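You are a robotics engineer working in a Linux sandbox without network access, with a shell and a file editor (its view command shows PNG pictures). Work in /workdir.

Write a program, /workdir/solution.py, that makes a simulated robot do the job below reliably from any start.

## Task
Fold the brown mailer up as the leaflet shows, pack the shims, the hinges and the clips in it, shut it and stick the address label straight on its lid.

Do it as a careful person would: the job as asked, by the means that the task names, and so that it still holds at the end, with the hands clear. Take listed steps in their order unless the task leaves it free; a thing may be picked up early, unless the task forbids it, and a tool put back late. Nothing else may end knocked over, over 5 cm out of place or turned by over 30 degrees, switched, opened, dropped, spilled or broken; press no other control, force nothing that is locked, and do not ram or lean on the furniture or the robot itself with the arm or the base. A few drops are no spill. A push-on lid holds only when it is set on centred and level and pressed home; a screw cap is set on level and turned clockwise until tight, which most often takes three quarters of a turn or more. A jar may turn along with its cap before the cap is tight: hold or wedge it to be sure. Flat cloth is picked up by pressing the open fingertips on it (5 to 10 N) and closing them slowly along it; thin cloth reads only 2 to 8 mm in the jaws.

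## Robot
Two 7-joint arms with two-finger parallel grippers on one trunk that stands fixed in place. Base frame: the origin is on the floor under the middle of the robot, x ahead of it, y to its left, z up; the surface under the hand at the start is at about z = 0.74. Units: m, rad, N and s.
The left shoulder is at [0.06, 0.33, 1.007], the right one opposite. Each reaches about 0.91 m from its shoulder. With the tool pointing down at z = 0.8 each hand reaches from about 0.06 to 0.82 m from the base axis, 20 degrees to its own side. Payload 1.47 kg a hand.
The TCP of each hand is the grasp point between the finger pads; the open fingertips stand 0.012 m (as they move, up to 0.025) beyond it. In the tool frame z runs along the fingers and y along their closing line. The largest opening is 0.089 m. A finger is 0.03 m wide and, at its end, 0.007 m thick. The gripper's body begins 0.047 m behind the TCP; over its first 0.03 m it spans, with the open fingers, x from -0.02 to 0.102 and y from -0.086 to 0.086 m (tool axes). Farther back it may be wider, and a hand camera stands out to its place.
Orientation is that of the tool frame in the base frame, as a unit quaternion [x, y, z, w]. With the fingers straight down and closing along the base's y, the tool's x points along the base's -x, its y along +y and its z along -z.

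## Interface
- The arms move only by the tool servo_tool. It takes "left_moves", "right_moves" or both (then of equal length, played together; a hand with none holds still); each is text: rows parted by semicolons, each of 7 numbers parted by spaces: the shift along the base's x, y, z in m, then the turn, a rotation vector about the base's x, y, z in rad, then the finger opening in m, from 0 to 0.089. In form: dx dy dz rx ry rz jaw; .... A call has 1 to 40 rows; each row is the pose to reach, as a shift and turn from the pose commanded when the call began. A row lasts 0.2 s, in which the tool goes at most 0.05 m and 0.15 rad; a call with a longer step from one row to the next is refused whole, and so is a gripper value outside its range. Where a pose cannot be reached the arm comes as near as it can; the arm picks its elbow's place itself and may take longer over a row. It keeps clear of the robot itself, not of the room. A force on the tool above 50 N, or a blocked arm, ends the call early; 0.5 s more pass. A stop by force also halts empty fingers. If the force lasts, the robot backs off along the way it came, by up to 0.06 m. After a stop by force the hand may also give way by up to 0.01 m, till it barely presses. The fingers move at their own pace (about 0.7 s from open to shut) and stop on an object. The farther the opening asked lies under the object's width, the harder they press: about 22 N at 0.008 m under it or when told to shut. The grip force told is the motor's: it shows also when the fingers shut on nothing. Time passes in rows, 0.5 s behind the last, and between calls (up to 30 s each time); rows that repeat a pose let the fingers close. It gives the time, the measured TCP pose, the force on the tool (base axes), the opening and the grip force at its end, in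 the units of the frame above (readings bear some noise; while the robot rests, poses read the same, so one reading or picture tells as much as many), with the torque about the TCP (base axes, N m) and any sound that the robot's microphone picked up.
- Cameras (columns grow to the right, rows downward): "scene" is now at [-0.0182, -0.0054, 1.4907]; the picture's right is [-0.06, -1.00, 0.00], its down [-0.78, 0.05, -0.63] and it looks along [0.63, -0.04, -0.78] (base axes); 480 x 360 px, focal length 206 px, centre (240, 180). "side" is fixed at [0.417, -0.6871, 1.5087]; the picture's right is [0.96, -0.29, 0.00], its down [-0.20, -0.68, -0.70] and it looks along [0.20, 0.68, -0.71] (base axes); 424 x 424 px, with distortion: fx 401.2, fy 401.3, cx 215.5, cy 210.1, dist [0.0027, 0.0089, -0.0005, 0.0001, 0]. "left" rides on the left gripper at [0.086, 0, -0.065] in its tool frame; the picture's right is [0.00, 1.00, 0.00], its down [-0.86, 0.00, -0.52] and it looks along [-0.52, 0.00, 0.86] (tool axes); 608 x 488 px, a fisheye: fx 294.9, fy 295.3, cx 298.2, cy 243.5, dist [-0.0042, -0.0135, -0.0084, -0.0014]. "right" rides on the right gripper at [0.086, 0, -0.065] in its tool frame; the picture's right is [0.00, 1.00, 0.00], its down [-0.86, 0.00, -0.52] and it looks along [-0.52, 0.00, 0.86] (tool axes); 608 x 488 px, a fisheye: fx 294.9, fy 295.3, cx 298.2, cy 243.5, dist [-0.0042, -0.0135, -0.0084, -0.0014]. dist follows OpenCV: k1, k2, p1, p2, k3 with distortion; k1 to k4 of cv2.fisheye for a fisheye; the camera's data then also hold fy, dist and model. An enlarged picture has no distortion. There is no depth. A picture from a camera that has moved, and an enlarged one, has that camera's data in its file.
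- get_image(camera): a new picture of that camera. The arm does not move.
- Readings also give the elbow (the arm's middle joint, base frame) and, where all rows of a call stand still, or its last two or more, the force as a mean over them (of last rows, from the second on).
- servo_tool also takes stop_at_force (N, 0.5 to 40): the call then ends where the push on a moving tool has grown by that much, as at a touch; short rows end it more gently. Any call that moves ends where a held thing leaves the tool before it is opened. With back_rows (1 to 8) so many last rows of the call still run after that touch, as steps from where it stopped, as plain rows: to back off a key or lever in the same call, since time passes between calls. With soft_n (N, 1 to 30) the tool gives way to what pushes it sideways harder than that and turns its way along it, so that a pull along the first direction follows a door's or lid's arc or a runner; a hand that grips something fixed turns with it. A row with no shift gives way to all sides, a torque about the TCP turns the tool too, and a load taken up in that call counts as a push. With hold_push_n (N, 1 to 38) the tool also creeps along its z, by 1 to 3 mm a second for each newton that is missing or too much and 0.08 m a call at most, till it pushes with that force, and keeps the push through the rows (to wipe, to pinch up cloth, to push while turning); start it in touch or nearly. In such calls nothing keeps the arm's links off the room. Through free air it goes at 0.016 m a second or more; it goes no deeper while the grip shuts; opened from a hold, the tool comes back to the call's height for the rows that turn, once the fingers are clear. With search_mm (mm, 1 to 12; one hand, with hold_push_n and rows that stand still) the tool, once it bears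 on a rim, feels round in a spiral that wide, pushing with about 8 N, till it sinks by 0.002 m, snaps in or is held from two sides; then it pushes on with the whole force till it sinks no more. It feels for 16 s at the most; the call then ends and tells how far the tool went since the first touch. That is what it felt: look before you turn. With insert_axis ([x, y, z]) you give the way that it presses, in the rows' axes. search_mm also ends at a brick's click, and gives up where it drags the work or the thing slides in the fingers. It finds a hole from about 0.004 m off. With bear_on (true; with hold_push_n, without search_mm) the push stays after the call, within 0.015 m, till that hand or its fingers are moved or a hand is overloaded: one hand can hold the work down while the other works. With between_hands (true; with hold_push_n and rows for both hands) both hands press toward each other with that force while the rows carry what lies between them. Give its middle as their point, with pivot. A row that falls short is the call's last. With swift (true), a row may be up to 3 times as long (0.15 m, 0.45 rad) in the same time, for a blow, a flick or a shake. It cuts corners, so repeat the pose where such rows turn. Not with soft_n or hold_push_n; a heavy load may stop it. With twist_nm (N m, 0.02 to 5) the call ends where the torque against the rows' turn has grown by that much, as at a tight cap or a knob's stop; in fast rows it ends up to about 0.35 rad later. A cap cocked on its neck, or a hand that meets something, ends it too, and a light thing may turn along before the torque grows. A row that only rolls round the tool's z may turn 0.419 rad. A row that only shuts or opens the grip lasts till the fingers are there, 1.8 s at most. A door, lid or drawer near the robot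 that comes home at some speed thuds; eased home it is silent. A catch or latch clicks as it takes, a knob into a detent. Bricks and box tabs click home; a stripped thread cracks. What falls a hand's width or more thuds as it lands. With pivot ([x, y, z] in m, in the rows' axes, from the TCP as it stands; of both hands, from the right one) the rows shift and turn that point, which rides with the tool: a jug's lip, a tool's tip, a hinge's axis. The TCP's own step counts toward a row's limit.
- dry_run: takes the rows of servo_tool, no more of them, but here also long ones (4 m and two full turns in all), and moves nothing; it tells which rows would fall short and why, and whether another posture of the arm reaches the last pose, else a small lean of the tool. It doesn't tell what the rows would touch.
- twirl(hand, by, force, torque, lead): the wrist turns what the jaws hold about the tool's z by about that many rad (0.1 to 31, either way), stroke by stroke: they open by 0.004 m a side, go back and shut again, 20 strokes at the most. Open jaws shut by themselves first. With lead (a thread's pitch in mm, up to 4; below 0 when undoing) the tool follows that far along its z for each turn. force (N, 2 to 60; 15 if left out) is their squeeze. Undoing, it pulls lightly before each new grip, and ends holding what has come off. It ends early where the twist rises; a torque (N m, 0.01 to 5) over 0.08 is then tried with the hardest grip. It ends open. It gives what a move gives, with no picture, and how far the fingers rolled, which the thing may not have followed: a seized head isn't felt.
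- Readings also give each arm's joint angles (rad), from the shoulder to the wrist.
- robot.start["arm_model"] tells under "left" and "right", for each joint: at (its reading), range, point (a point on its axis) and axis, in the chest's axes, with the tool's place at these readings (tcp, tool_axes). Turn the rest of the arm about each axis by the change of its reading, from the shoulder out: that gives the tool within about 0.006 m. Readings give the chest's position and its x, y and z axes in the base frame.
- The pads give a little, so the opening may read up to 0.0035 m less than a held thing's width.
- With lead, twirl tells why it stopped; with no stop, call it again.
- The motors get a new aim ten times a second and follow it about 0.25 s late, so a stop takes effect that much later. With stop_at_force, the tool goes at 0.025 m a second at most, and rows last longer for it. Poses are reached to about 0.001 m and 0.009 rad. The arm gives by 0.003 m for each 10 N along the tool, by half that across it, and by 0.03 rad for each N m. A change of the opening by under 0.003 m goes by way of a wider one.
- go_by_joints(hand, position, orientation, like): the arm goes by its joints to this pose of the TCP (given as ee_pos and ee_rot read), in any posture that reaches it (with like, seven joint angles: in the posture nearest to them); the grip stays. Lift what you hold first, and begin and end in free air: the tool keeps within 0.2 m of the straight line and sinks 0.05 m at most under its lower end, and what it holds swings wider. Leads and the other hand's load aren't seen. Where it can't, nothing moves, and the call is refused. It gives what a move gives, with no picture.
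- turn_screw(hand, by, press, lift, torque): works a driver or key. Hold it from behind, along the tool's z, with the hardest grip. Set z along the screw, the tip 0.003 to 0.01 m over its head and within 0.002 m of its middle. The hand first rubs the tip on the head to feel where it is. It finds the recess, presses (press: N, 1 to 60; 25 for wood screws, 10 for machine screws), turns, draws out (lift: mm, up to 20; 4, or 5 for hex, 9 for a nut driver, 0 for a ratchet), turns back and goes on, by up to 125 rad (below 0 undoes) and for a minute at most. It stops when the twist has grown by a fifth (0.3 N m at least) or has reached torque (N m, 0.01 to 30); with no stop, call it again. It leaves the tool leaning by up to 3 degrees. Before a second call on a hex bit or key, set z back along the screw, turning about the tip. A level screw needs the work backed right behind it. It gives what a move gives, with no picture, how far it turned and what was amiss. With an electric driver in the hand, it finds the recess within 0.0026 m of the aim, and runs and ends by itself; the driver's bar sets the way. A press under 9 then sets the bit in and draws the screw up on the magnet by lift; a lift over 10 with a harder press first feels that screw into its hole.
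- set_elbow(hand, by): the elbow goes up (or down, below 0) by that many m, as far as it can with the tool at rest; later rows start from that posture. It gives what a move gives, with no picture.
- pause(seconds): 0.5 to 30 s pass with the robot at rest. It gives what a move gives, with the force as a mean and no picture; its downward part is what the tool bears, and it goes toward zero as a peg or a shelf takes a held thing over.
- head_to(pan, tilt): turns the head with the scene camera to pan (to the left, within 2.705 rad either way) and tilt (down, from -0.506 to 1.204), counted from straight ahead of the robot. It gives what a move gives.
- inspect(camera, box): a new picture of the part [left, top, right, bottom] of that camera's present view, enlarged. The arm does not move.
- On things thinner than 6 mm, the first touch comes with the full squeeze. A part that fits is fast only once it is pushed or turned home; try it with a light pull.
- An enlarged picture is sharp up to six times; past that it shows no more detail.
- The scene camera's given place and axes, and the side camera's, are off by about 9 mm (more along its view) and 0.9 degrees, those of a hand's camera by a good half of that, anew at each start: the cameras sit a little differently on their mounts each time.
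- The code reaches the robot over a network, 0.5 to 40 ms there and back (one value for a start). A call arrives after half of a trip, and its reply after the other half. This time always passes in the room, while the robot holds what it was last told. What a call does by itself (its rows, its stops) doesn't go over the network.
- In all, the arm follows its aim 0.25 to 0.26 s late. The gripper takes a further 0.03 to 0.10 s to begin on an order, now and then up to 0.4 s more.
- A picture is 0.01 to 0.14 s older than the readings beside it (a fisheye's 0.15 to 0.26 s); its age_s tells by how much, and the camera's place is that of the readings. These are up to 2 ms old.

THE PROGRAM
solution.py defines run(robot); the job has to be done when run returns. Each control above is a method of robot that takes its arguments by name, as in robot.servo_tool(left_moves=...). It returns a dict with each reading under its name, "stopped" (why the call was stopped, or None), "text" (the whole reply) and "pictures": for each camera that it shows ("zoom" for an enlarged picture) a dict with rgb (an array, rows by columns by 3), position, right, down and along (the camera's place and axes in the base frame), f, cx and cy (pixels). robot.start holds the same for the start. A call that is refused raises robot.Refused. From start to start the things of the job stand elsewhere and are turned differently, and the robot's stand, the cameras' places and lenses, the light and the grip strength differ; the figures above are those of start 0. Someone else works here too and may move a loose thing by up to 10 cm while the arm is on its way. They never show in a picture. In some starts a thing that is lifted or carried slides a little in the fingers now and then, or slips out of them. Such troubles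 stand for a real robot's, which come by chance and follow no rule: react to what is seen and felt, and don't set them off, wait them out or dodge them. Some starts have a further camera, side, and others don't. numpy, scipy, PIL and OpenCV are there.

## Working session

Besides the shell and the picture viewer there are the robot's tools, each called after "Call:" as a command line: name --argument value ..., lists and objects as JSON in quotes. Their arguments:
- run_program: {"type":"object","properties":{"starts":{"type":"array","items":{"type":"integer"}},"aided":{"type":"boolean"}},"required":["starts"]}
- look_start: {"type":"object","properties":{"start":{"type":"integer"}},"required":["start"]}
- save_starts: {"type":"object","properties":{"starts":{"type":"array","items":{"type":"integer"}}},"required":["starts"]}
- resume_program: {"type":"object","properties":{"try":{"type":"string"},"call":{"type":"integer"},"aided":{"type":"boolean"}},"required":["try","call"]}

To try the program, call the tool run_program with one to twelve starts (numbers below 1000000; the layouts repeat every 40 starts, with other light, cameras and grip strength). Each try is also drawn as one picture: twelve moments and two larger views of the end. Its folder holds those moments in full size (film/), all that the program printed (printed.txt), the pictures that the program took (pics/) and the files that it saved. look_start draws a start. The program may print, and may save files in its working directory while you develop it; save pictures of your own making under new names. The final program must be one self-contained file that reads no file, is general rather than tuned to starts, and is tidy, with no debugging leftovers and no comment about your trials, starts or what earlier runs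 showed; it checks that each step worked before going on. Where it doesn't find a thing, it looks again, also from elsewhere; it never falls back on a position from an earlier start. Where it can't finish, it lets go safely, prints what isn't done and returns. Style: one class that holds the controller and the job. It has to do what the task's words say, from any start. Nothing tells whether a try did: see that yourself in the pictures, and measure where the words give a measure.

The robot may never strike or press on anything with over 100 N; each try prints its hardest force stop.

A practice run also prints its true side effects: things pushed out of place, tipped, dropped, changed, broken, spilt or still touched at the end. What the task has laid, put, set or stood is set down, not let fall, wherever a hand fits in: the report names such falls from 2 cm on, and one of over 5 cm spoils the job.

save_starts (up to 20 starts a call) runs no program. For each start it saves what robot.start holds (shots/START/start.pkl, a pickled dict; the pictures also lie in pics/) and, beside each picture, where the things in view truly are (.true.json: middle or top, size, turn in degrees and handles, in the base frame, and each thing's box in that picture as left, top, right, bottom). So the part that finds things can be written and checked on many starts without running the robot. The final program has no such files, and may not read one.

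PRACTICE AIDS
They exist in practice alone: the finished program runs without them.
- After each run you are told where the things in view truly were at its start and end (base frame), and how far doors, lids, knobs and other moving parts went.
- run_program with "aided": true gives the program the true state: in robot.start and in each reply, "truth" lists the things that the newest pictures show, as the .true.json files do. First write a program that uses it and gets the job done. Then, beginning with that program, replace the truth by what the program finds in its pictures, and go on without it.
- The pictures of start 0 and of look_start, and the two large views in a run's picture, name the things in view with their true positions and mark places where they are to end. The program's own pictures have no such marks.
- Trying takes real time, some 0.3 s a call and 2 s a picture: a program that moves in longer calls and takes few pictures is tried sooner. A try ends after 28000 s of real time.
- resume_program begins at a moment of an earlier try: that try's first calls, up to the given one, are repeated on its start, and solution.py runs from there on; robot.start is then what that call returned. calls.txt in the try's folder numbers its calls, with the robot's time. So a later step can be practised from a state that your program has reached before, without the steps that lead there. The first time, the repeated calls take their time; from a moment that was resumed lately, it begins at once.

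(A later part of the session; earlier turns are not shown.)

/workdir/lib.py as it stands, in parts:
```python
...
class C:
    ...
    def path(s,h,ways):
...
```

Call:
run_program --starts '[132,133,134,135,136,137,138,139]'

```text
start 132: the program ran to its end; ended at 657 s after 437 calls; force stops 0; side effects: none; picture: runs/106_start132/film.png
truly, at the start (base frame, m): brown mailer middle [0.557, -0.055, 0.741], turned -177.0 degrees; shims middle [0.524, 0.346, 0.748], turned -174.0 degrees; brown mailer inside top [0.557, -0.059, 0.743], turned -177.0 degrees; hinges middle [0.6, 0.251, 0.748], turned 27.0 degrees; clips middle [0.443, 0.169, 0.748], turned -5.0 degrees; address label middle [0.374, -0.389, 0.815], turned -89.0 degrees; brown mailer right back ear middle [0.442, -0.152, 0.741], turned to 0.0 degrees (shut 90.0, open 0.0); brown mailer right outer wall middle [0.422, -0.062, 0.741], turned to -0.0 degrees (shut 90.0, open 0.0); brown mailer right lid wing middle [0.453, -0.242, 0.741], turned to 0.0 degrees (shut 90.0, open 0.0); brown mailer right wall top middle [0.383, -0.064, 0.741], turned to -0.0 degrees (shut 90.0, open 0.0); brown mailer back wall middle [0.561, -0.147, 0.741], turned to -0.0 degrees (shut 90.0, open 0.0); brown mailer right inner wall middle [0.344, -0.067, 0.741], turned to -0.0 degrees (shut 90.0, open 0.0); brown mailer lid middle [0.566, -0.236, 0.741], turned to -0.0 degrees (shut 90.0, open 0.0); brown mailer right front ear middle [0.432, 0.028, 0.741], turned to -0.0 degrees (shut 90.0, open 0.0); label feeder middle [0.422, -0.388, 0.777], turned -89.0 degrees; brown mailer front wall middle [0.552, 0.036, 0.741], turned to 0.0 degrees (shut 90.0, open 0.0)
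truly, at the end (base frame, m): brown mailer middle [0.573, 0.005, 0.741], turned -96.0 degrees; shims middle [0.578, 0.005, 0.751], turned 84.0 degrees; brown mailer inside top [0.577, 0.005, 0.743], turned -96.0 degrees; hinges middle [0.579, 0.003, 0.767], turned -96.0 degrees; clips middle [0.578, 0.007, 0.783], turned -96.0 degrees; address label middle [0.572, -0.021, 0.813], turned -97.0 degrees; brown mailer left wall top middle [0.583, 0.1, 0.814], turned to 89.0 degrees (shut 90.0, open 0.0); brown mailer left outer wall middle [0.583, 0.103, 0.778], turned to 89.6 degrees (shut 90.0, open 0.0); brown mailer left lid wing middle [0.585, 0.092, 0.785], turned to 89.2 degrees (shut 90.0, open 0.0); brown mailer left inner wall middle [0.582, 0.096, 0.778], turned to 90.4 degrees (shut 90.0, open 0.0); brown mailer left front ear middle [0.551, 0.103, 0.777], turned to 89.5 degrees (shut 90.0, open 0.0); brown mailer left back ear middle [0.613, 0.097, 0.776], turned to 89.5 degrees (shut 90.0, open 0.0); brown mailer lid middle [0.574, 0.005, 0.811], turned to 92.2 degrees (shut 90.0, open 0.0); brown mailer back wall middle [0.628, -0.001, 0.778], turned to 90.3 degrees (shut 90.0, open 0.0); brown mailer tuck flap middle [0.52, 0.011, 0.776], turned to 87.4 degrees (shut 90.0, open 0.0); brown mailer front wall middle [0.516, 0.011, 0.777], turned to 87.7 degrees (shut 90.0, open 0.0)
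truly, parts that move: brown mailer right back ear turns from 90 (shut) to 0 (open) degrees: 0 at the start, -21.1 to 170.2 on the way, 89.5 at the end; brown mailer right outer wall turns from 90 (shut) to 0 (open) degrees: -0 at the start, -0.1 to 90.3 on the way, 89.6 at the end; brown mailer right lid wing turns from 90 (shut) to 0 (open) degrees: 0 at the start, 0 to 172 on the way, 89.2 at the end; brown mailer right wall top turns from 90 (shut) to 0 (open) degrees: -0 at the start, -0.5 to 89.9 on the way, 87.5 at the end; brown mailer back wall turns from 90 (shut) to 0 (open) degrees: -0 at the start, -0 to 147.4 on the way, 90.3 at the end; brown mailer right inner wall turns from 90 (shut) to 0 (open) degrees: -0 at the start, -0.2 to 109.7 on the way, 91.9 at the end; brown mailer lid turns from 90 (shut) to 0 (open) degrees: -0 at the start, -76.3 to 92.2 on the way, 92.2 at the end; brown mailer right front ear turns from 90 (shut) to 0 (open) degrees: -0 at the start, -16 to 170.2 on the way, 89.5 at the end
The mailer is folded, packed, shut and labelled.

start 133: the program ran to its end; ended at 642 s after 422 calls; force stops 0; side effects: none; picture: runs/106_start133/film.png
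truly, at the start (base frame, m): brown mailer middle [0.459, -0.137, 0.741], turned -117.0 degrees; shims middle [0.424, 0.265, 0.748], turned 26.0 degrees; brown mailer inside top [0.462, -0.139, 0.743], turned -117.0 degrees; hinges middle [0.657, 0.103, 0.748], turned -30.0 degrees; clips middle [0.62, 0.246, 0.748], turned -165.0 degrees; address label middle [0.392, -0.488, 0.815], turned -98.0 degrees; brown mailer left front ear middle [0.433, 0.01, 0.741], turned to -0.0 degrees (shut 90.0, open 0.0); brown mailer left inner wall middle [0.555, 0.052, 0.741], turned to 0.0 degrees (shut 90.0, open 0.0); brown mailer left wall top middle [0.538, 0.018, 0.741], turned to 0.0 degrees (shut 90.0, open 0.0); brown mailer left outer wall middle [0.52, -0.017, 0.741], turned to -0.0 degrees (shut 90.0, open 0.0); brown mailer right outer wall middle [0.397, -0.257, 0.741], turned to -0.0 degrees (shut 90.0, open 0.0); brown mailer right front ear middle [0.324, -0.203, 0.741], turned to -0.0 degrees (shut 90.0, open 0.0); brown mailer right wall top middle [0.38, -0.292, 0.741], turned to 0.0 degrees (shut 90.0, open 0.0); brown mailer right back ear middle [0.484, -0.285, 0.741], turned to 0.0 degrees (shut 90.0, open 0.0); brown mailer front wall middle [0.377, -0.096, 0.741], turned to 0.0 degrees (shut 90.0, open 0.0); brown mailer back wall middle [0.54, -0.179, 0.741], turned to -0.0 degrees (shut 90.0, open 0.0)
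truly, at the end (base frame, m): brown mailer middle [0.571, -0.005, 0.741], turned -97.0 degrees; shims middle [0.576, -0.006, 0.751], turned -98.0 degrees; brown mailer inside top [0.575, -0.005, 0.743], turned -97.0 degrees; hinges middle [0.574, -0.007, 0.767], turned -97.0 degrees; clips middle [0.575, -0.004, 0.783], turned 83.0 degrees; address label middle [0.574, -0.03, 0.813], turned -96.0 degrees; brown mailer left wall top middle [0.583, 0.09, 0.813], turned to 90.5 degrees (shut 90.0, open 0.0); brown mailer left outer wall middle [0.583, 0.093, 0.778], turned to 89.6 degrees (shut 90.0, open 0.0); brown mailer left lid wing middle [0.586, 0.081, 0.785], turned to 89.2 degrees (shut 90.0, open 0.0); brown mailer left inner wall middle [0.582, 0.086, 0.778], turned to 89.0 degrees (shut 90.0, open 0.0); brown mailer left back ear middle [0.614, 0.086, 0.776], turned to 89.5 degrees (shut 90.0, open 0.0); brown mailer left front ear middle [0.552, 0.093, 0.776], turned to 89.5 degrees (shut 90.0, open 0.0); brown mailer lid middle [0.574, -0.005, 0.811], turned to 93.3 degrees (shut 90.0, open 0.0); label feeder middle [0.44, -0.495, 0.777], turned -98.0 degrees; brown mailer back wall middle [0.627, -0.012, 0.778], turned to 89.1 degrees (shut 90.0, open 0.0); brown mailer tuck flap middle [0.52, 0.001, 0.776], turned to 86.1 degrees (shut 90.0, open 0.0)
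truly, parts that move: brown mailer left front ear turns from 90 (shut) to 0 (open) degrees: -0 at the start, -14.3 to 166.6 on the way, 89.5 at the end; brown mailer left inner wall turns from 90 (shut) to 0 (open) degrees: 0 at the start, 0 to 109.6 on the way, 89 at the end; brown mailer left wall top turns from 90 (shut) to 0 (open) degrees: 0 at the start, -0.3 to 97.5 on the way, 90.5 at the end; brown mailer left outer wall turns from 90 (shut) to 0 (open) degrees: -0 at the start, -0 to 90.3 on the way, 89.6 at the end; brown mailer right outer wall turns from 90 (shut) to 0 (open) degrees: -0 at the start, -0 to 90.4 on the way, 89.6 at the end; brown mailer right front ear turns from 90 (shut) to 0 (open) degrees: -0 at the start, -31.1 to 171.1 on the way, 89.5 at the end; brown mailer right wall top turns from 90 (shut) to 0 (open) degrees: 0 at the start, -0.4 to 98.1 on the way, 89.9 at the end; brown mailer right back ear turns from 90 (shut) to 0 (open) degrees: 0 at the start, -21.2 to 164.2 on the way, 89.5 at the end
The mailer is folded, packed, shut and labelled.

start 134: the program ran to its end; ended at 623 s after 430 calls; force stops 0; side effects: parcel label is still touched; picture: runs/106_start134/film.png
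truly, at the start (base frame, m): brown mailer middle [0.478, -0.045, 0.741], turned -93.0 degrees; shims middle [0.501, 0.381, 0.748], turned -60.0 degrees; brown mailer inside top [0.482, -0.045, 0.743], turned -93.0 degrees; hinges middle [0.719, 0.188, 0.748], turned 131.0 degrees; clips middle [0.596, 0.26, 0.748], turned 164.0 degrees; address label middle [0.43, -0.406, 0.815], turned -88.0 degrees; brown mailer left inner wall middle [0.489, 0.167, 0.741], turned to 0.0 degrees (shut 90.0, open 0.0); brown mailer left wall top middle [0.487, 0.129, 0.741], turned to 0.0 degrees (shut 90.0, open 0.0); brown mailer left front ear middle [0.394, 0.08, 0.741], turned to -0.0 degrees (shut 90.0, open 0.0); brown mailer left outer wall middle [0.485, 0.089, 0.741], turned to -0.0 degrees (shut 90.0, open 0.0); brown mailer right front ear middle [0.381, -0.159, 0.741], turned to -0.0 degrees (shut 90.0, open 0.0); brown mailer front wall middle [0.387, -0.04, 0.741], turned to -0.0 degrees (shut 90.0, open 0.0); brown mailer right outer wall middle [0.47, -0.179, 0.741], turned to -0.0 degrees (shut 90.0, open 0.0); brown mailer right wall top middle [0.468, -0.219, 0.741], turned to 0.0 degrees (shut 90.0, open 0.0); brown mailer left back ear middle [0.574, 0.07, 0.741], turned to 0.0 degrees (shut 90.0, open 0.0); brown mailer right inner wall middle [0.466, -0.257, 0.741], turned to 0.0 degrees (shut 90.0, open 0.0)
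truly, at the end (base frame, m): brown mailer middle [0.569, -0.008, 0.741], turned -97.0 degrees; shims middle [0.572, -0.009, 0.751], turned -97.0 degrees; brown mailer inside top [0.573, -0.009, 0.743], turned -97.0 degrees; hinges middle [0.572, -0.007, 0.767], turned 83.0 degrees; clips middle [0.572, -0.011, 0.783], turned 84.0 degrees; address label middle [0.563, -0.029, 0.935], turned -89.0 degrees; brown mailer right wall top middle [0.558, -0.103, 0.814], turned to 88.3 degrees (shut 90.0, open 0.0); brown mailer lid middle [0.57, -0.008, 0.817], turned to 85.5 degrees (shut 90.0, open 0.0); brown mailer left wall top middle [0.58, 0.086, 0.814], turned to 89.5 degrees (shut 90.0, open 0.0); brown mailer right lid wing middle [0.558, -0.095, 0.79], turned to 89.1 degrees (shut 90.0, open 0.0); brown mailer tuck flap middle [0.517, -0.002, 0.788], turned to 93.9 degrees (shut 90.0, open 0.0); brown mailer left lid wing middle [0.579, 0.079, 0.79], turned to 89.1 degrees (shut 90.0, open 0.0); brown mailer right front ear middle [0.527, -0.099, 0.776], turned to 89.5 degrees (shut 90.0, open 0.0); brown mailer right inner wall middle [0.558, -0.099, 0.778], turned to 91.2 degrees (shut 90.0, open 0.0); brown mailer front wall middle [0.513, -0.002, 0.777], turned to 89.2 degrees (shut 90.0, open 0.0); brown mailer right outer wall middle [0.558, -0.106, 0.778], turned to 89.6 degrees (shut 90.0, open 0.0)
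truly, parts that move: brown mailer left inner wall turns from 90 (shut) to 0 (open) degrees: 0 at the start, -0.1 to 109.7 on the way, 89.9 at the end; brown mailer left wall top turns from 90 (shut) to 0 (open) degrees: 0 at the start, -0.4 to 98.4 on the way, 89.5 at the end; brown mailer left front ear turns from 90 (shut) to 0 (open) degrees: -0 at the start, -12.3 to 169.5 on the way, 89.5 at the end; brown mailer left outer wall turns from 90 (shut) to 0 (open) degrees: -0 at the start, -0 to 90.3 on the way, 89.6 at the end; brown mailer right front ear turns from 90 (shut) to 0 (open) degrees: -0 at the start, -28.3 to 171.9 on the way, 89.5 at the end; brown mailer front wall turns from 90 (shut) to 0 (open) degrees: -0 at the start, -0.1 to 150.6 on the way, 89.2 at the end; brown mailer right outer wall turns from 90 (shut) to 0 (open) degrees: -0 at the start, -0.1 to 90.3 on the way, 89.6 at the end; brown mailer right wall top turns from 90 (shut) to 0 (open) degrees: 0 at the start, -0.5 to 98 on the way, 88.3 at the end
Giving up: I have lost the label. Not done: label.

start 135: the program ran to its end; ended at 644 s after 426 calls; force stops 0; side effects: none; picture: runs/106_start135/film.png
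truly, at the start (base frame, m): brown mailer middle [0.483, -0.174, 0.741], turned -58.0 degrees; shims middle [0.453, 0.198, 0.748], turned 85.0 degrees; brown mailer inside top [0.487, -0.172, 0.743], turned -58.0 degrees; hinges middle [0.665, 0.102, 0.748], turned 106.0 degrees; clips middle [0.597, 0.253, 0.748], turned -178.0 degrees; address label middle [0.381, -0.502, 0.815], turned -82.0 degrees; brown mailer front wall middle [0.406, -0.222, 0.741], turned to 0.0 degrees (shut 90.0, open 0.0); brown mailer left inner wall middle [0.372, 0.007, 0.741], turned to 0.0 degrees (shut 90.0, open 0.0); brown mailer left back ear middle [0.497, -0.025, 0.741], turned to 0.0 degrees (shut 90.0, open 0.0); brown mailer right front ear middle [0.469, -0.323, 0.741], turned to -0.0 degrees (shut 90.0, open 0.0); brown mailer left wall top middle [0.392, -0.026, 0.741], turned to 0.0 degrees (shut 90.0, open 0.0); brown mailer left front ear middle [0.344, -0.12, 0.741], turned to -0.0 degrees (shut 90.0, open 0.0); brown mailer left lid wing middle [0.578, 0.018, 0.741], turned to 0.0 degrees (shut 90.0, open 0.0); brown mailer left outer wall middle [0.413, -0.06, 0.741], turned to -0.0 degrees (shut 90.0, open 0.0); brown mailer right outer wall middle [0.554, -0.289, 0.741], turned to -0.0 degrees (shut 90.0, open 0.0); brown mailer right wall top middle [0.575, -0.322, 0.741], turned to 0.0 degrees (shut 90.0, open 0.0)
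truly, at the end (base frame, m): brown mailer middle [0.571, -0.004, 0.741], turned -96.0 degrees; shims middle [0.576, -0.005, 0.751], turned 84.0 degrees; brown mailer inside top [0.575, -0.005, 0.743], turned -96.0 degrees; hinges middle [0.575, -0.006, 0.767], turned 84.0 degrees; clips middle [0.575, -0.006, 0.783], turned 84.0 degrees; address label middle [0.574, -0.03, 0.813], turned -95.0 degrees; brown mailer left wall top middle [0.581, 0.09, 0.814], turned to 90.0 degrees (shut 90.0, open 0.0); brown mailer left outer wall middle [0.581, 0.094, 0.778], turned to 89.6 degrees (shut 90.0, open 0.0); brown mailer left lid wing middle [0.583, 0.082, 0.785], turned to 89.2 degrees (shut 90.0, open 0.0); brown mailer left inner wall middle [0.581, 0.087, 0.778], turned to 89.4 degrees (shut 90.0, open 0.0); brown mailer left front ear middle [0.55, 0.093, 0.777], turned to 89.5 degrees (shut 90.0, open 0.0); brown mailer left back ear middle [0.611, 0.087, 0.776], turned to 89.5 degrees (shut 90.0, open 0.0); brown mailer lid middle [0.572, -0.004, 0.811], turned to 91.8 degrees (shut 90.0, open 0.0); label feeder middle [0.428, -0.495, 0.777], turned -82.0 degrees; brown mailer back wall middle [0.626, -0.01, 0.778], turned to 90.7 degrees (shut 90.0, open 0.0); brown mailer tuck flap middle [0.519, 0.001, 0.776], turned to 87.8 degrees (shut 90.0, open 0.0)
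truly, parts that move: brown mailer front wall turns from 90 (shut) to 0 (open) degrees: 0 at the start, 0 to 150.5 on the way, 88.8 at the end; brown mailer left inner wall turns from 90 (shut) to 0 (open) degrees: 0 at the start, 0 to 109.4 on the way, 89.4 at the end; brown mailer left back ear turns from 90 (shut) to 0 (open) degrees: 0 at the start, -28.8 to 166 on the way, 89.5 at the end; brown mailer right front ear turns from 90 (shut) to 0 (open) degrees: -0 at the start, -28.6 to 172 on the way, 89.5 at the end; brown mailer left wall top turns from 90 (shut) to 0 (open) degrees: 0 at the start, -0.4 to 97.7 on the way, 90 at the end; brown mailer left front ear turns from 90 (shut) to 0 (open) degrees: -0 at the start, -12.2 to 167.6 on the way, 89.5 at the end; brown mailer left lid wing turns from 90 (shut) to 0 (open) degrees: 0 at the start, -1.8 to 172 on the way, 89.2 at the end; brown mailer left outer wall turns from 90 (shut) to 0 (open) degrees: -0 at the start, -0 to 90.3 on the way, 89.6 at the end
The mailer is folded, packed, shut and labelled.

start 136: the program ran to its end; ended at 710 s after 451 calls; force stops 1, the hardest at 50 N; side effects: none; picture: runs/106_start136/film.png
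truly, at the start (base frame, m): brown mailer middle [0.54, -0.094, 0.741], turned 85.0 degrees; shims middle [0.422, 0.166, 0.748], turned 140.0 degrees; brown mailer inside top [0.536, -0.093, 0.743], turned 85.0 degrees; hinges middle [0.727, 0.239, 0.748], turned -55.0 degrees; clips middle [0.635, 0.365, 0.748], turned 61.0 degrees; address label middle [0.445, -0.421, 0.815], turned -89.0 degrees; brown mailer left back ear middle [0.441, -0.206, 0.741], turned to 0.0 degrees (shut 90.0, open 0.0); brown mailer left lid wing middle [0.351, -0.193, 0.741], turned to 0.0 degrees (shut 90.0, open 0.0); brown mailer back wall middle [0.449, -0.087, 0.741], turned to -0.0 degrees (shut 90.0, open 0.0); brown mailer left outer wall middle [0.53, -0.228, 0.741], turned to -0.0 degrees (shut 90.0, open 0.0); brown mailer lid middle [0.359, -0.079, 0.741], turned to -0.0 degrees (shut 90.0, open 0.0); brown mailer left wall top middle [0.526, -0.267, 0.741], turned to 0.0 degrees (shut 90.0, open 0.0); brown mailer left inner wall middle [0.523, -0.306, 0.741], turned to 0.0 degrees (shut 90.0, open 0.0); brown mailer tuck flap middle [0.273, -0.073, 0.741], turned to -0.0 degrees (shut 90.0, open 0.0); label feeder middle [0.493, -0.42, 0.777], turned -89.0 degrees; brown mailer left front ear middle [0.62, -0.22, 0.741], turned to -0.0 degrees (shut 90.0, open 0.0)
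truly, at the end (base frame, m): brown mailer middle [0.571, -0.011, 0.741], turned -96.0 degrees; shims middle [0.577, -0.011, 0.751], turned 83.0 degrees; hinges middle [0.575, -0.009, 0.767], turned -96.0 degrees; clips middle [0.572, -0.013, 0.783], turned 84.0 degrees; address label middle [0.571, -0.038, 0.813], turned -94.0 degrees; brown mailer left wall top middle [0.581, 0.083, 0.814], turned to 88.4 degrees (shut 90.0, open 0.0); brown mailer left outer wall middle [0.581, 0.087, 0.778], turned to 89.6 degrees (shut 90.0, open 0.0); brown mailer left lid wing middle [0.583, 0.075, 0.785], turned to 89.2 degrees (shut 90.0, open 0.0); brown mailer left inner wall middle [0.58, 0.079, 0.778], turned to 91.0 degrees (shut 90.0, open 0.0); brown mailer left front ear middle [0.55, 0.086, 0.776], turned to 89.5 degrees (shut 90.0, open 0.0); brown mailer left back ear middle [0.611, 0.08, 0.776], turned to 89.5 degrees (shut 90.0, open 0.0); brown mailer lid middle [0.572, -0.012, 0.811], turned to 92.2 degrees (shut 90.0, open 0.0); brown mailer back wall middle [0.626, -0.017, 0.778], turned to 90.2 degrees (shut 90.0, open 0.0); brown mailer tuck flap middle [0.519, -0.006, 0.776], turned to 87.3 degrees (shut 90.0, open 0.0); brown mailer front wall middle [0.515, -0.006, 0.777], turned to 89.2 degrees (shut 90.0, open 0.0); label feeder middle [0.493, -0.42, 0.777], turned -89.0 degrees
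truly, parts that move: brown mailer left back ear turns from 90 (shut) to 0 (open) degrees: 0 at the start, -23.2 to 165.6 on the way, 89.5 at the end; brown mailer left lid wing turns from 90 (shut) to 0 (open) degrees: 0 at the start, -1.5 to 172 on the way, 89.2 at the end; brown mailer back wall turns from 90 (shut) to 0 (open) degrees: -0 at the start, -0 to 148.2 on the way, 90.2 at the end; brown mailer left outer wall turns from 90 (shut) to 0 (open) degrees: -0 at the start, -0 to 90.3 on the way, 89.6 at the end; brown mailer lid turns from 90 (shut) to 0 (open) degrees: -0 at the start, -74.4 to 92.3 on the way, 92.2 at the end; brown mailer left wall top turns from 90 (shut) to 0 (open) degrees: 0 at the start, -0.4 to 98.1 on the way, 88.4 at the end; brown mailer left inner wall turns from 90 (shut) to 0 (open) degrees: 0 at the start, -0.1 to 109.7 on the way, 91 at the end; brown mailer tuck flap turns from 90 (shut) to 0 (open) degrees: -0 at the start, -0 to 118 on the way, 87.3 at the end
The mailer is folded, packed, shut and labelled.

start 137: the program ran to its end; ended at 665 s after 438 calls; force stops 0; side effects: none; picture: runs/106_start137/film.png
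truly, at the start (base frame, m): brown mailer middle [0.572, 0.043, 0.741], turned -93.0 degrees; shims middle [0.584, 0.37, 0.748], turned -164.0 degrees; brown mailer inside top [0.576, 0.043, 0.743], turned -93.0 degrees; hinges middle [0.718, 0.308, 0.748], turned 107.0 degrees; clips middle [0.794, 0.443, 0.748], turned 155.0 degrees; address label middle [0.516, -0.32, 0.815], turned -89.0 degrees; brown mailer right front ear middle [0.476, -0.072, 0.741], turned to -0.0 degrees (shut 90.0, open 0.0); brown mailer right wall top middle [0.564, -0.13, 0.741], turned to 0.0 degrees (shut 90.0, open 0.0); brown mailer right inner wall middle [0.562, -0.169, 0.741], turned to 0.0 degrees (shut 90.0, open 0.0); brown mailer right outer wall middle [0.566, -0.091, 0.741], turned to -0.0 degrees (shut 90.0, open 0.0); brown mailer left front ear middle [0.488, 0.167, 0.741], turned to -0.0 degrees (shut 90.0, open 0.0); brown mailer left inner wall middle [0.583, 0.256, 0.741], turned to 0.0 degrees (shut 90.0, open 0.0); label feeder middle [0.564, -0.319, 0.777], turned -89.0 degrees; brown mailer left wall top middle [0.581, 0.217, 0.741], turned to 0.0 degrees (shut 90.0, open 0.0); brown mailer front wall middle [0.481, 0.048, 0.741], turned to 0.0 degrees (shut 90.0, open 0.0); brown mailer left outer wall middle [0.579, 0.178, 0.741], turned to -0.0 degrees (shut 90.0, open 0.0)
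truly, at the end (base frame, m): brown mailer middle [0.568, 0.105, 0.741], turned -72.0 degrees; shims middle [0.57, 0.108, 0.751], turned 107.0 degrees; brown mailer inside top [0.572, 0.106, 0.743], turned -72.0 degrees; hinges middle [0.573, 0.109, 0.767], turned 108.0 degrees; clips middle [0.573, 0.104, 0.783], turned 108.0 degrees; address label middle [0.577, 0.088, 0.813], turned -72.0 degrees; brown mailer left wall top middle [0.54, 0.196, 0.813], turned to 90.8 degrees (shut 90.0, open 0.0); brown mailer left outer wall middle [0.539, 0.199, 0.778], turned to 89.6 degrees (shut 90.0, open 0.0); brown mailer left lid wing middle [0.545, 0.189, 0.785], turned to 89.2 degrees (shut 90.0, open 0.0); brown mailer left inner wall middle [0.541, 0.192, 0.778], turned to 88.7 degrees (shut 90.0, open 0.0); brown mailer left front ear middle [0.51, 0.186, 0.776], turned to 89.5 degrees (shut 90.0, open 0.0); brown mailer left back ear middle [0.569, 0.205, 0.776], turned to 89.5 degrees (shut 90.0, open 0.0); brown mailer lid middle [0.57, 0.106, 0.811], turned to 92.4 degrees (shut 90.0, open 0.0); brown mailer back wall middle [0.621, 0.122, 0.778], turned to 90.1 degrees (shut 90.0, open 0.0); brown mailer tuck flap middle [0.519, 0.089, 0.776], turned to 87.2 degrees (shut 90.0, open 0.0); brown mailer front wall middle [0.515, 0.088, 0.777], turned to 89.2 degrees (shut 90.0, open 0.0)
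truly, parts that move: brown mailer right front ear turns from 90 (shut) to 0 (open) degrees: -0 at the start, -32.6 to 169.7 on the way, 89.5 at the end; brown mailer right wall top turns from 90 (shut) to 0 (open) degrees: 0 at the start, -0.4 to 98.1 on the way, 87.8 at the end; brown mailer right inner wall turns from 90 (shut) to 0 (open) degrees: 0 at the start, -0.4 to 110.7 on the way, 91.6 at the end; brown mailer right outer wall turns from 90 (shut) to 0 (open) degrees: -0 at the start, -0.1 to 90.3 on the way, 89.6 at the end; brown mailer left front ear turns from 90 (shut) to 0 (open) degrees: -0 at the start, -15.8 to 172 on the way, 89.5 at the end; brown mailer left inner wall turns from 90 (shut) to 0 (open) degrees: 0 at the start, 0 to 109.4 on the way, 88.7 at the end; brown mailer left wall top turns from 90 (shut) to 0 (open) degrees: 0 at the start, -0.4 to 97.6 on the way, 90.8 at the end; brown mailer front wall turns from 90 (shut) to 0 (open) degrees: 0 at the start, -0.1 to 152.3 on the way, 89.2 at the end
The mailer is folded, packed, shut and labelled.

start 138: the program ran to its end; ended at 657 s after 434 calls; force stops 0; side effects: none; picture: runs/106_start138/film.png
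truly, at the start (base frame, m): brown mailer middle [0.423, 0.008, 0.741], turned -90.0 degrees; shims middle [0.444, 0.41, 0.748], turned -65.0 degrees; brown mailer inside top [0.427, 0.008, 0.743], turned -90.0 degrees; hinges middle [0.704, 0.233, 0.748], turned 51.0 degrees; clips middle [0.583, 0.41, 0.748], turned -8.0 degrees; address label middle [0.473, -0.404, 0.815], turned -70.0 degrees; brown mailer right outer wall middle [0.423, -0.126, 0.741], turned to -0.0 degrees (shut 90.0, open 0.0); brown mailer right wall top middle [0.423, -0.165, 0.741], turned to 0.0 degrees (shut 90.0, open 0.0); brown mailer right back ear middle [0.513, -0.111, 0.741], turned to 0.0 degrees (shut 90.0, open 0.0); brown mailer right inner wall middle [0.423, -0.204, 0.741], turned to 0.0 degrees (shut 90.0, open 0.0); brown mailer right front ear middle [0.333, -0.111, 0.741], turned to -0.0 degrees (shut 90.0, open 0.0); brown mailer back wall middle [0.515, 0.009, 0.741], turned to -0.0 degrees (shut 90.0, open 0.0); brown mailer right lid wing middle [0.604, -0.105, 0.741], turned to 0.0 degrees (shut 90.0, open 0.0); brown mailer front wall middle [0.332, 0.008, 0.741], turned to -0.0 degrees (shut 90.0, open 0.0); brown mailer lid middle [0.605, 0.009, 0.741], turned to -0.0 degrees (shut 90.0, open 0.0); brown mailer left back ear middle [0.513, 0.128, 0.741], turned to 0.0 degrees (shut 90.0, open 0.0)
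truly, at the end (base frame, m): brown mailer middle [0.573, 0.028, 0.741], turned -94.0 degrees; shims middle [0.577, 0.027, 0.751], turned -95.0 degrees; brown mailer inside top [0.577, 0.028, 0.743], turned -94.0 degrees; hinges middle [0.576, 0.029, 0.767], turned 86.0 degrees; clips middle [0.576, 0.026, 0.783], turned -95.0 degrees; address label middle [0.572, 0.001, 0.813], turned -96.0 degrees; brown mailer left wall top middle [0.58, 0.123, 0.814], turned to 90.1 degrees (shut 90.0, open 0.0); brown mailer left outer wall middle [0.58, 0.126, 0.778], turned to 89.6 degrees (shut 90.0, open 0.0); brown mailer left lid wing middle [0.582, 0.114, 0.785], turned to 91.7 degrees (shut 90.0, open 0.0); brown mailer left inner wall middle [0.58, 0.119, 0.778], turned to 89.4 degrees (shut 90.0, open 0.0); brown mailer left front ear middle [0.549, 0.125, 0.776], turned to 89.5 degrees (shut 90.0, open 0.0); brown mailer left back ear middle [0.61, 0.121, 0.776], turned to 89.5 degrees (shut 90.0, open 0.0); brown mailer lid middle [0.574, 0.028, 0.811], turned to 91.7 degrees (shut 90.0, open 0.0); brown mailer back wall middle [0.628, 0.024, 0.778], turned to 90.7 degrees (shut 90.0, open 0.0); brown mailer front wall middle [0.517, 0.032, 0.777], turned to 89.2 degrees (shut 90.0, open 0.0); brown mailer tuck flap middle [0.521, 0.032, 0.776], turned to 87.9 degrees (shut 90.0, open 0.0)
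truly, parts that move: brown mailer right outer wall turns from 90 (shut) to 0 (open) degrees: -0 at the start, -0 to 90.3 on the way, 89.6 at the end; brown mailer right wall top turns from 90 (shut) to 0 (open) degrees: 0 at the start, -0.4 to 97.7 on the way, 87.4 at the end; brown mailer right back ear turns from 90 (shut) to 0 (open) degrees: 0 at the start, -15.8 to 162.1 on the way, 89.5 at the end; brown mailer right inner wall turns from 90 (shut) to 0 (open) degrees: 0 at the start, -0.4 to 109.4 on the way, 92 at the end; brown mailer right front ear turns from 90 (shut) to 0 (open) degrees: -0 at the start, -28.1 to 170.3 on the way, 89.5 at the end; brown mailer back wall turns from 90 (shut) to 0 (open) degrees: -0 at the start, -0 to 146 on the way, 90.7 at the end; brown mailer right lid wing turns from 90 (shut) to 0 (open) degrees: 0 at the start, 0 to 172 on the way, 89.2 at the end; brown mailer front wall turns from 90 (shut) to 0 (open) degrees: -0 at the start, -0 to 150.3 on the way, 89.2 at the end
The mailer is folded, packed, shut and labelled.

start 139: the program ran to its end; ended at 617 s after 400 calls; force stops 0; side effects: none; picture: runs/106_start139/film.png
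truly, at the start (base frame, m): brown mailer middle [0.471, -0.008, 0.741], turned -90.0 degrees; shims middle [0.579, 0.34, 0.748], turned 70.0 degrees; brown mailer inside top [0.475, -0.008, 0.743], turned -90.0 degrees; hinges middle [0.742, 0.163, 0.748], turned 141.0 degrees; clips middle [0.712, 0.313, 0.748], turned 168.0 degrees; address label middle [0.628, -0.415, 0.815], turned -99.0 degrees; brown mailer right outer wall middle [0.47, -0.143, 0.741], turned to -0.0 degrees (shut 90.0, open 0.0); brown mailer right front ear middle [0.38, -0.127, 0.741], turned to -0.0 degrees (shut 90.0, open 0.0); brown mailer right wall top middle [0.47, -0.182, 0.741], turned to 0.0 degrees (shut 90.0, open 0.0); brown mailer right back ear middle [0.56, -0.129, 0.741], turned to 0.0 degrees (shut 90.0, open 0.0); brown mailer right inner wall middle [0.469, -0.221, 0.741], turned to 0.0 degrees (shut 90.0, open 0.0); brown mailer left inner wall middle [0.473, 0.204, 0.741], turned to 0.0 degrees (shut 90.0, open 0.0); brown mailer left wall top middle [0.473, 0.166, 0.741], turned to 0.0 degrees (shut 90.0, open 0.0); brown mailer front wall middle [0.38, -0.007, 0.741], turned to -0.0 degrees (shut 90.0, open 0.0); brown mailer left outer wall middle [0.472, 0.126, 0.741], turned to -0.0 degrees (shut 90.0, open 0.0); brown mailer left front ear middle [0.382, 0.112, 0.741], turned to -0.0 degrees (shut 90.0, open 0.0)
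truly, at the end (base frame, m): brown mailer middle [0.57, -0.006, 0.741], turned -96.0 degrees; shims middle [0.575, -0.007, 0.751], turned 84.0 degrees; brown mailer inside top [0.574, -0.007, 0.743], turned -96.0 degrees; hinges middle [0.573, -0.007, 0.767], turned 84.0 degrees; clips middle [0.574, -0.008, 0.783], turned 84.0 degrees; address label middle [0.569, -0.031, 0.813], turned -95.0 degrees; brown mailer left wall top middle [0.58, 0.089, 0.813], turned to 90.7 degrees (shut 90.0, open 0.0); brown mailer left outer wall middle [0.58, 0.092, 0.778], turned to 89.6 degrees (shut 90.0, open 0.0); brown mailer left lid wing middle [0.583, 0.08, 0.785], turned to 89.2 degrees (shut 90.0, open 0.0); brown mailer left inner wall middle [0.58, 0.085, 0.778], turned to 88.7 degrees (shut 90.0, open 0.0); brown mailer left front ear middle [0.549, 0.092, 0.776], turned to 89.5 degrees (shut 90.0, open 0.0); brown mailer left back ear middle [0.611, 0.085, 0.776], turned to 89.5 degrees (shut 90.0, open 0.0); brown mailer lid middle [0.572, -0.006, 0.811], turned to 92.5 degrees (shut 90.0, open 0.0); brown mailer tuck flap middle [0.518, -0.001, 0.776], turned to 87.0 degrees (shut 90.0, open 0.0); brown mailer front wall middle [0.514, 0.0, 0.777], turned to 89.2 degrees (shut 90.0, open 0.0); brown mailer back wall middle [0.625, -0.012, 0.778], turned to 90.0 degrees (shut 90.0, open 0.0)
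truly, parts that move: brown mailer right outer wall turns from 90 (shut) to 0 (open) degrees: -0 at the start, -0.1 to 90.3 on the way, 89.6 at the end; brown mailer right front ear turns from 90 (shut) to 0 (open) degrees: -0 at the start, -32.8 to 171.8 on the way, 89.5 at the end; brown mailer right wall top turns from 90 (shut) to 0 (open) degrees: 0 at the start, -0.4 to 98 on the way, 83.6 at the end; brown mailer right back ear turns from 90 (shut) to 0 (open) degrees: 0 at the start, -27.9 to 163.9 on the way, 89.5 at the end; brown mailer right inner wall turns from 90 (shut) to 0 (open) degrees: 0 at the start, -0.5 to 109.6 on the way, 95.8 at the end; brown mailer left inner wall turns from 90 (shut) to 0 (open) degrees: 0 at the start, -0.1 to 109.6 on the way, 88.7 at the end; brown mailer left wall top turns from 90 (shut) to 0 (open) degrees: 0 at the start, -0.5 to 97.6 on the way, 90.7 at the end; brown mailer front wall turns from 90 (shut) to 0 (open) degrees: -0 at the start, -0.1 to 151.6 on the way, 89.2 at the end
The mailer is folded, packed, shut and labelled.
```

```bash
cd /workdir; ls runs/106_start134/pics | grep png | sort -n | tail -12 | tr '\n' ' '; tail -42 runs/106_start134/calls.txt | tr '\n' ';'; python3 - <<'E'
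from PIL import Image
import glob,os
fs=sorted(glob.glob('runs/106_start134/pics/*.png'),key=lambda f:int(os.path.basename(f).split('_')[0]))[-8:]
W,H=480,385
im=Image.new('RGB',(4*W,2*H))
for i,f in enumerate(fs): im.paste(Image.open(f).convert('RGB').resize((W,H)),(i%4*W,i//4*H))
im.resize((1600,642)).save('tmp/chk106.png')
E
```

```text
375_left.png 384_left.png 389_left.png 398_left.png 402_zoom.png 419_right.png 422_zoom.png 431_zoom.png 434_right.png 465_zoom.png 466_zoom.png 472_left.png 389 584.4 s get_image;390 584.6 s dry_run;391 584.6 s dry_run;392 584.6 s dry_run;393 584.6 s dry_run;394 584.7 s dry_run;395 584.7 s dry_run;396 584.7 s dry_run;397 584.8 s dry_run;398 584.8 s dry_run;399 584.8 s dry_run;400 584.8 s dry_run;401 584.9 s dry_run;402 584.9 s dry_run;403 584.9 s dry_run;404 585.0 s dry_run;405 585.0 s dry_run;406 585.0 s dry_run;407 585.0 s dry_run;408 585.1 s dry_run;409 585.1 s dry_run;410 588.6 s servo_tool;411 589.8 s servo_tool;412 591.3 s servo_tool;413 593.2 s servo_tool;414 594.6 s servo_tool;415 595.9 s servo_tool;416 598.2 s servo_tool;417 602.4 s go_by_joints;418 604.6 s go_by_joints;419 604.6 s inspect;420 604.7 s inspect;421 608.7 s servo_tool;422 613.2 s servo_tool;423 615.2 s servo_tool;424 616.5 s servo_tool;425 617.5 s pause;426 617.5 s get_image;427 619.4 s servo_tool;428 620.5 s servo_tool;429 621.5 s servo_tool;430 623.0 s servo_tool;
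```

View /workdir/tmp/chk106.png

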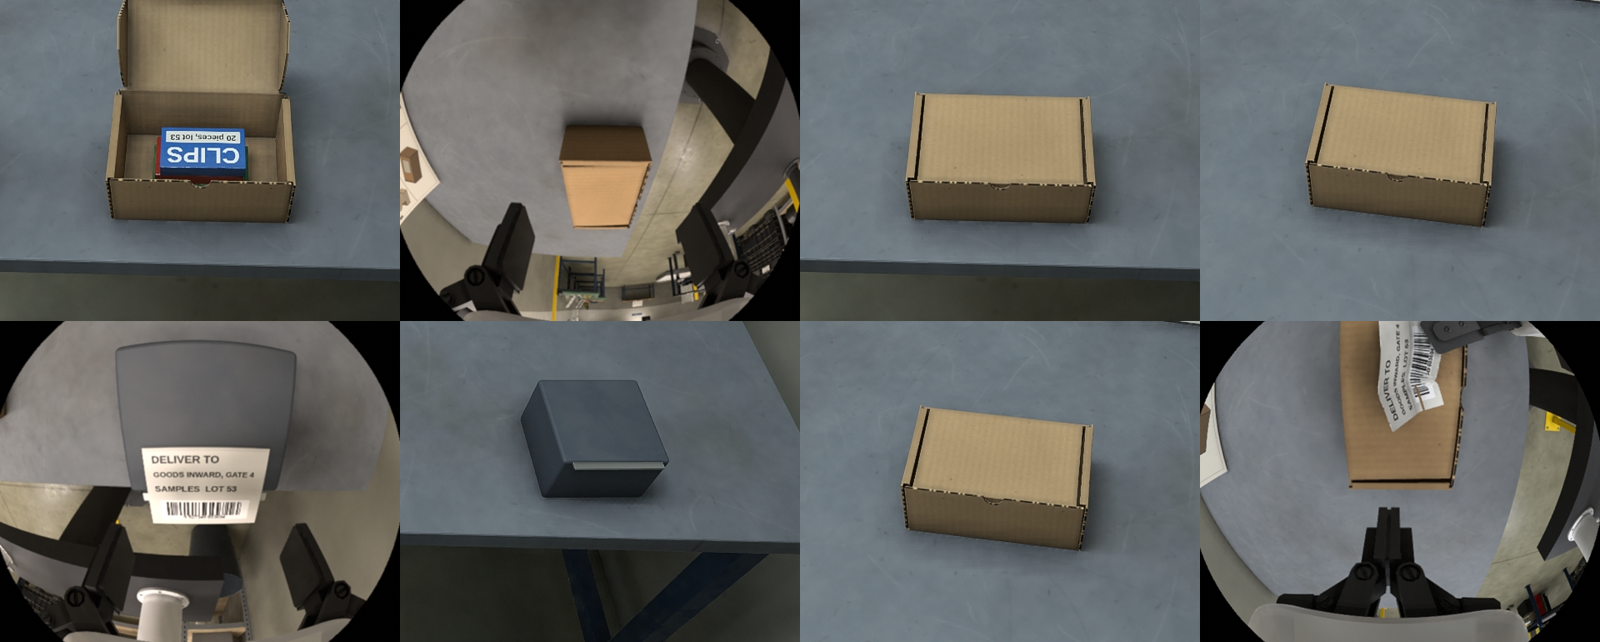

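```bash
cd /workdir; python3 - <<'E'
from PIL import Image
import glob,os
def last(r,k):
    fs=sorted(glob.glob(f'runs/{r}/pics/*_left.png'),key=lambda f:int(os.path.basename(f).split('_')[0]))
    return fs[-k]
items=[last('106_start134',1)]+[last(f'106_start{s}',2) for s in (132,133,135,136,137,138,139)]
im=Image.new('RGB',(4*400,2*400))
for i,f in enumerate(items): im.paste(Image.open(f).convert('RGB').crop((190,0,450,260)).resize((400,400),Image.LANCZOS),(i%4*400,i//4*400))
im.save('tmp/chk106b.png')
E
```

```text
(no output)
```

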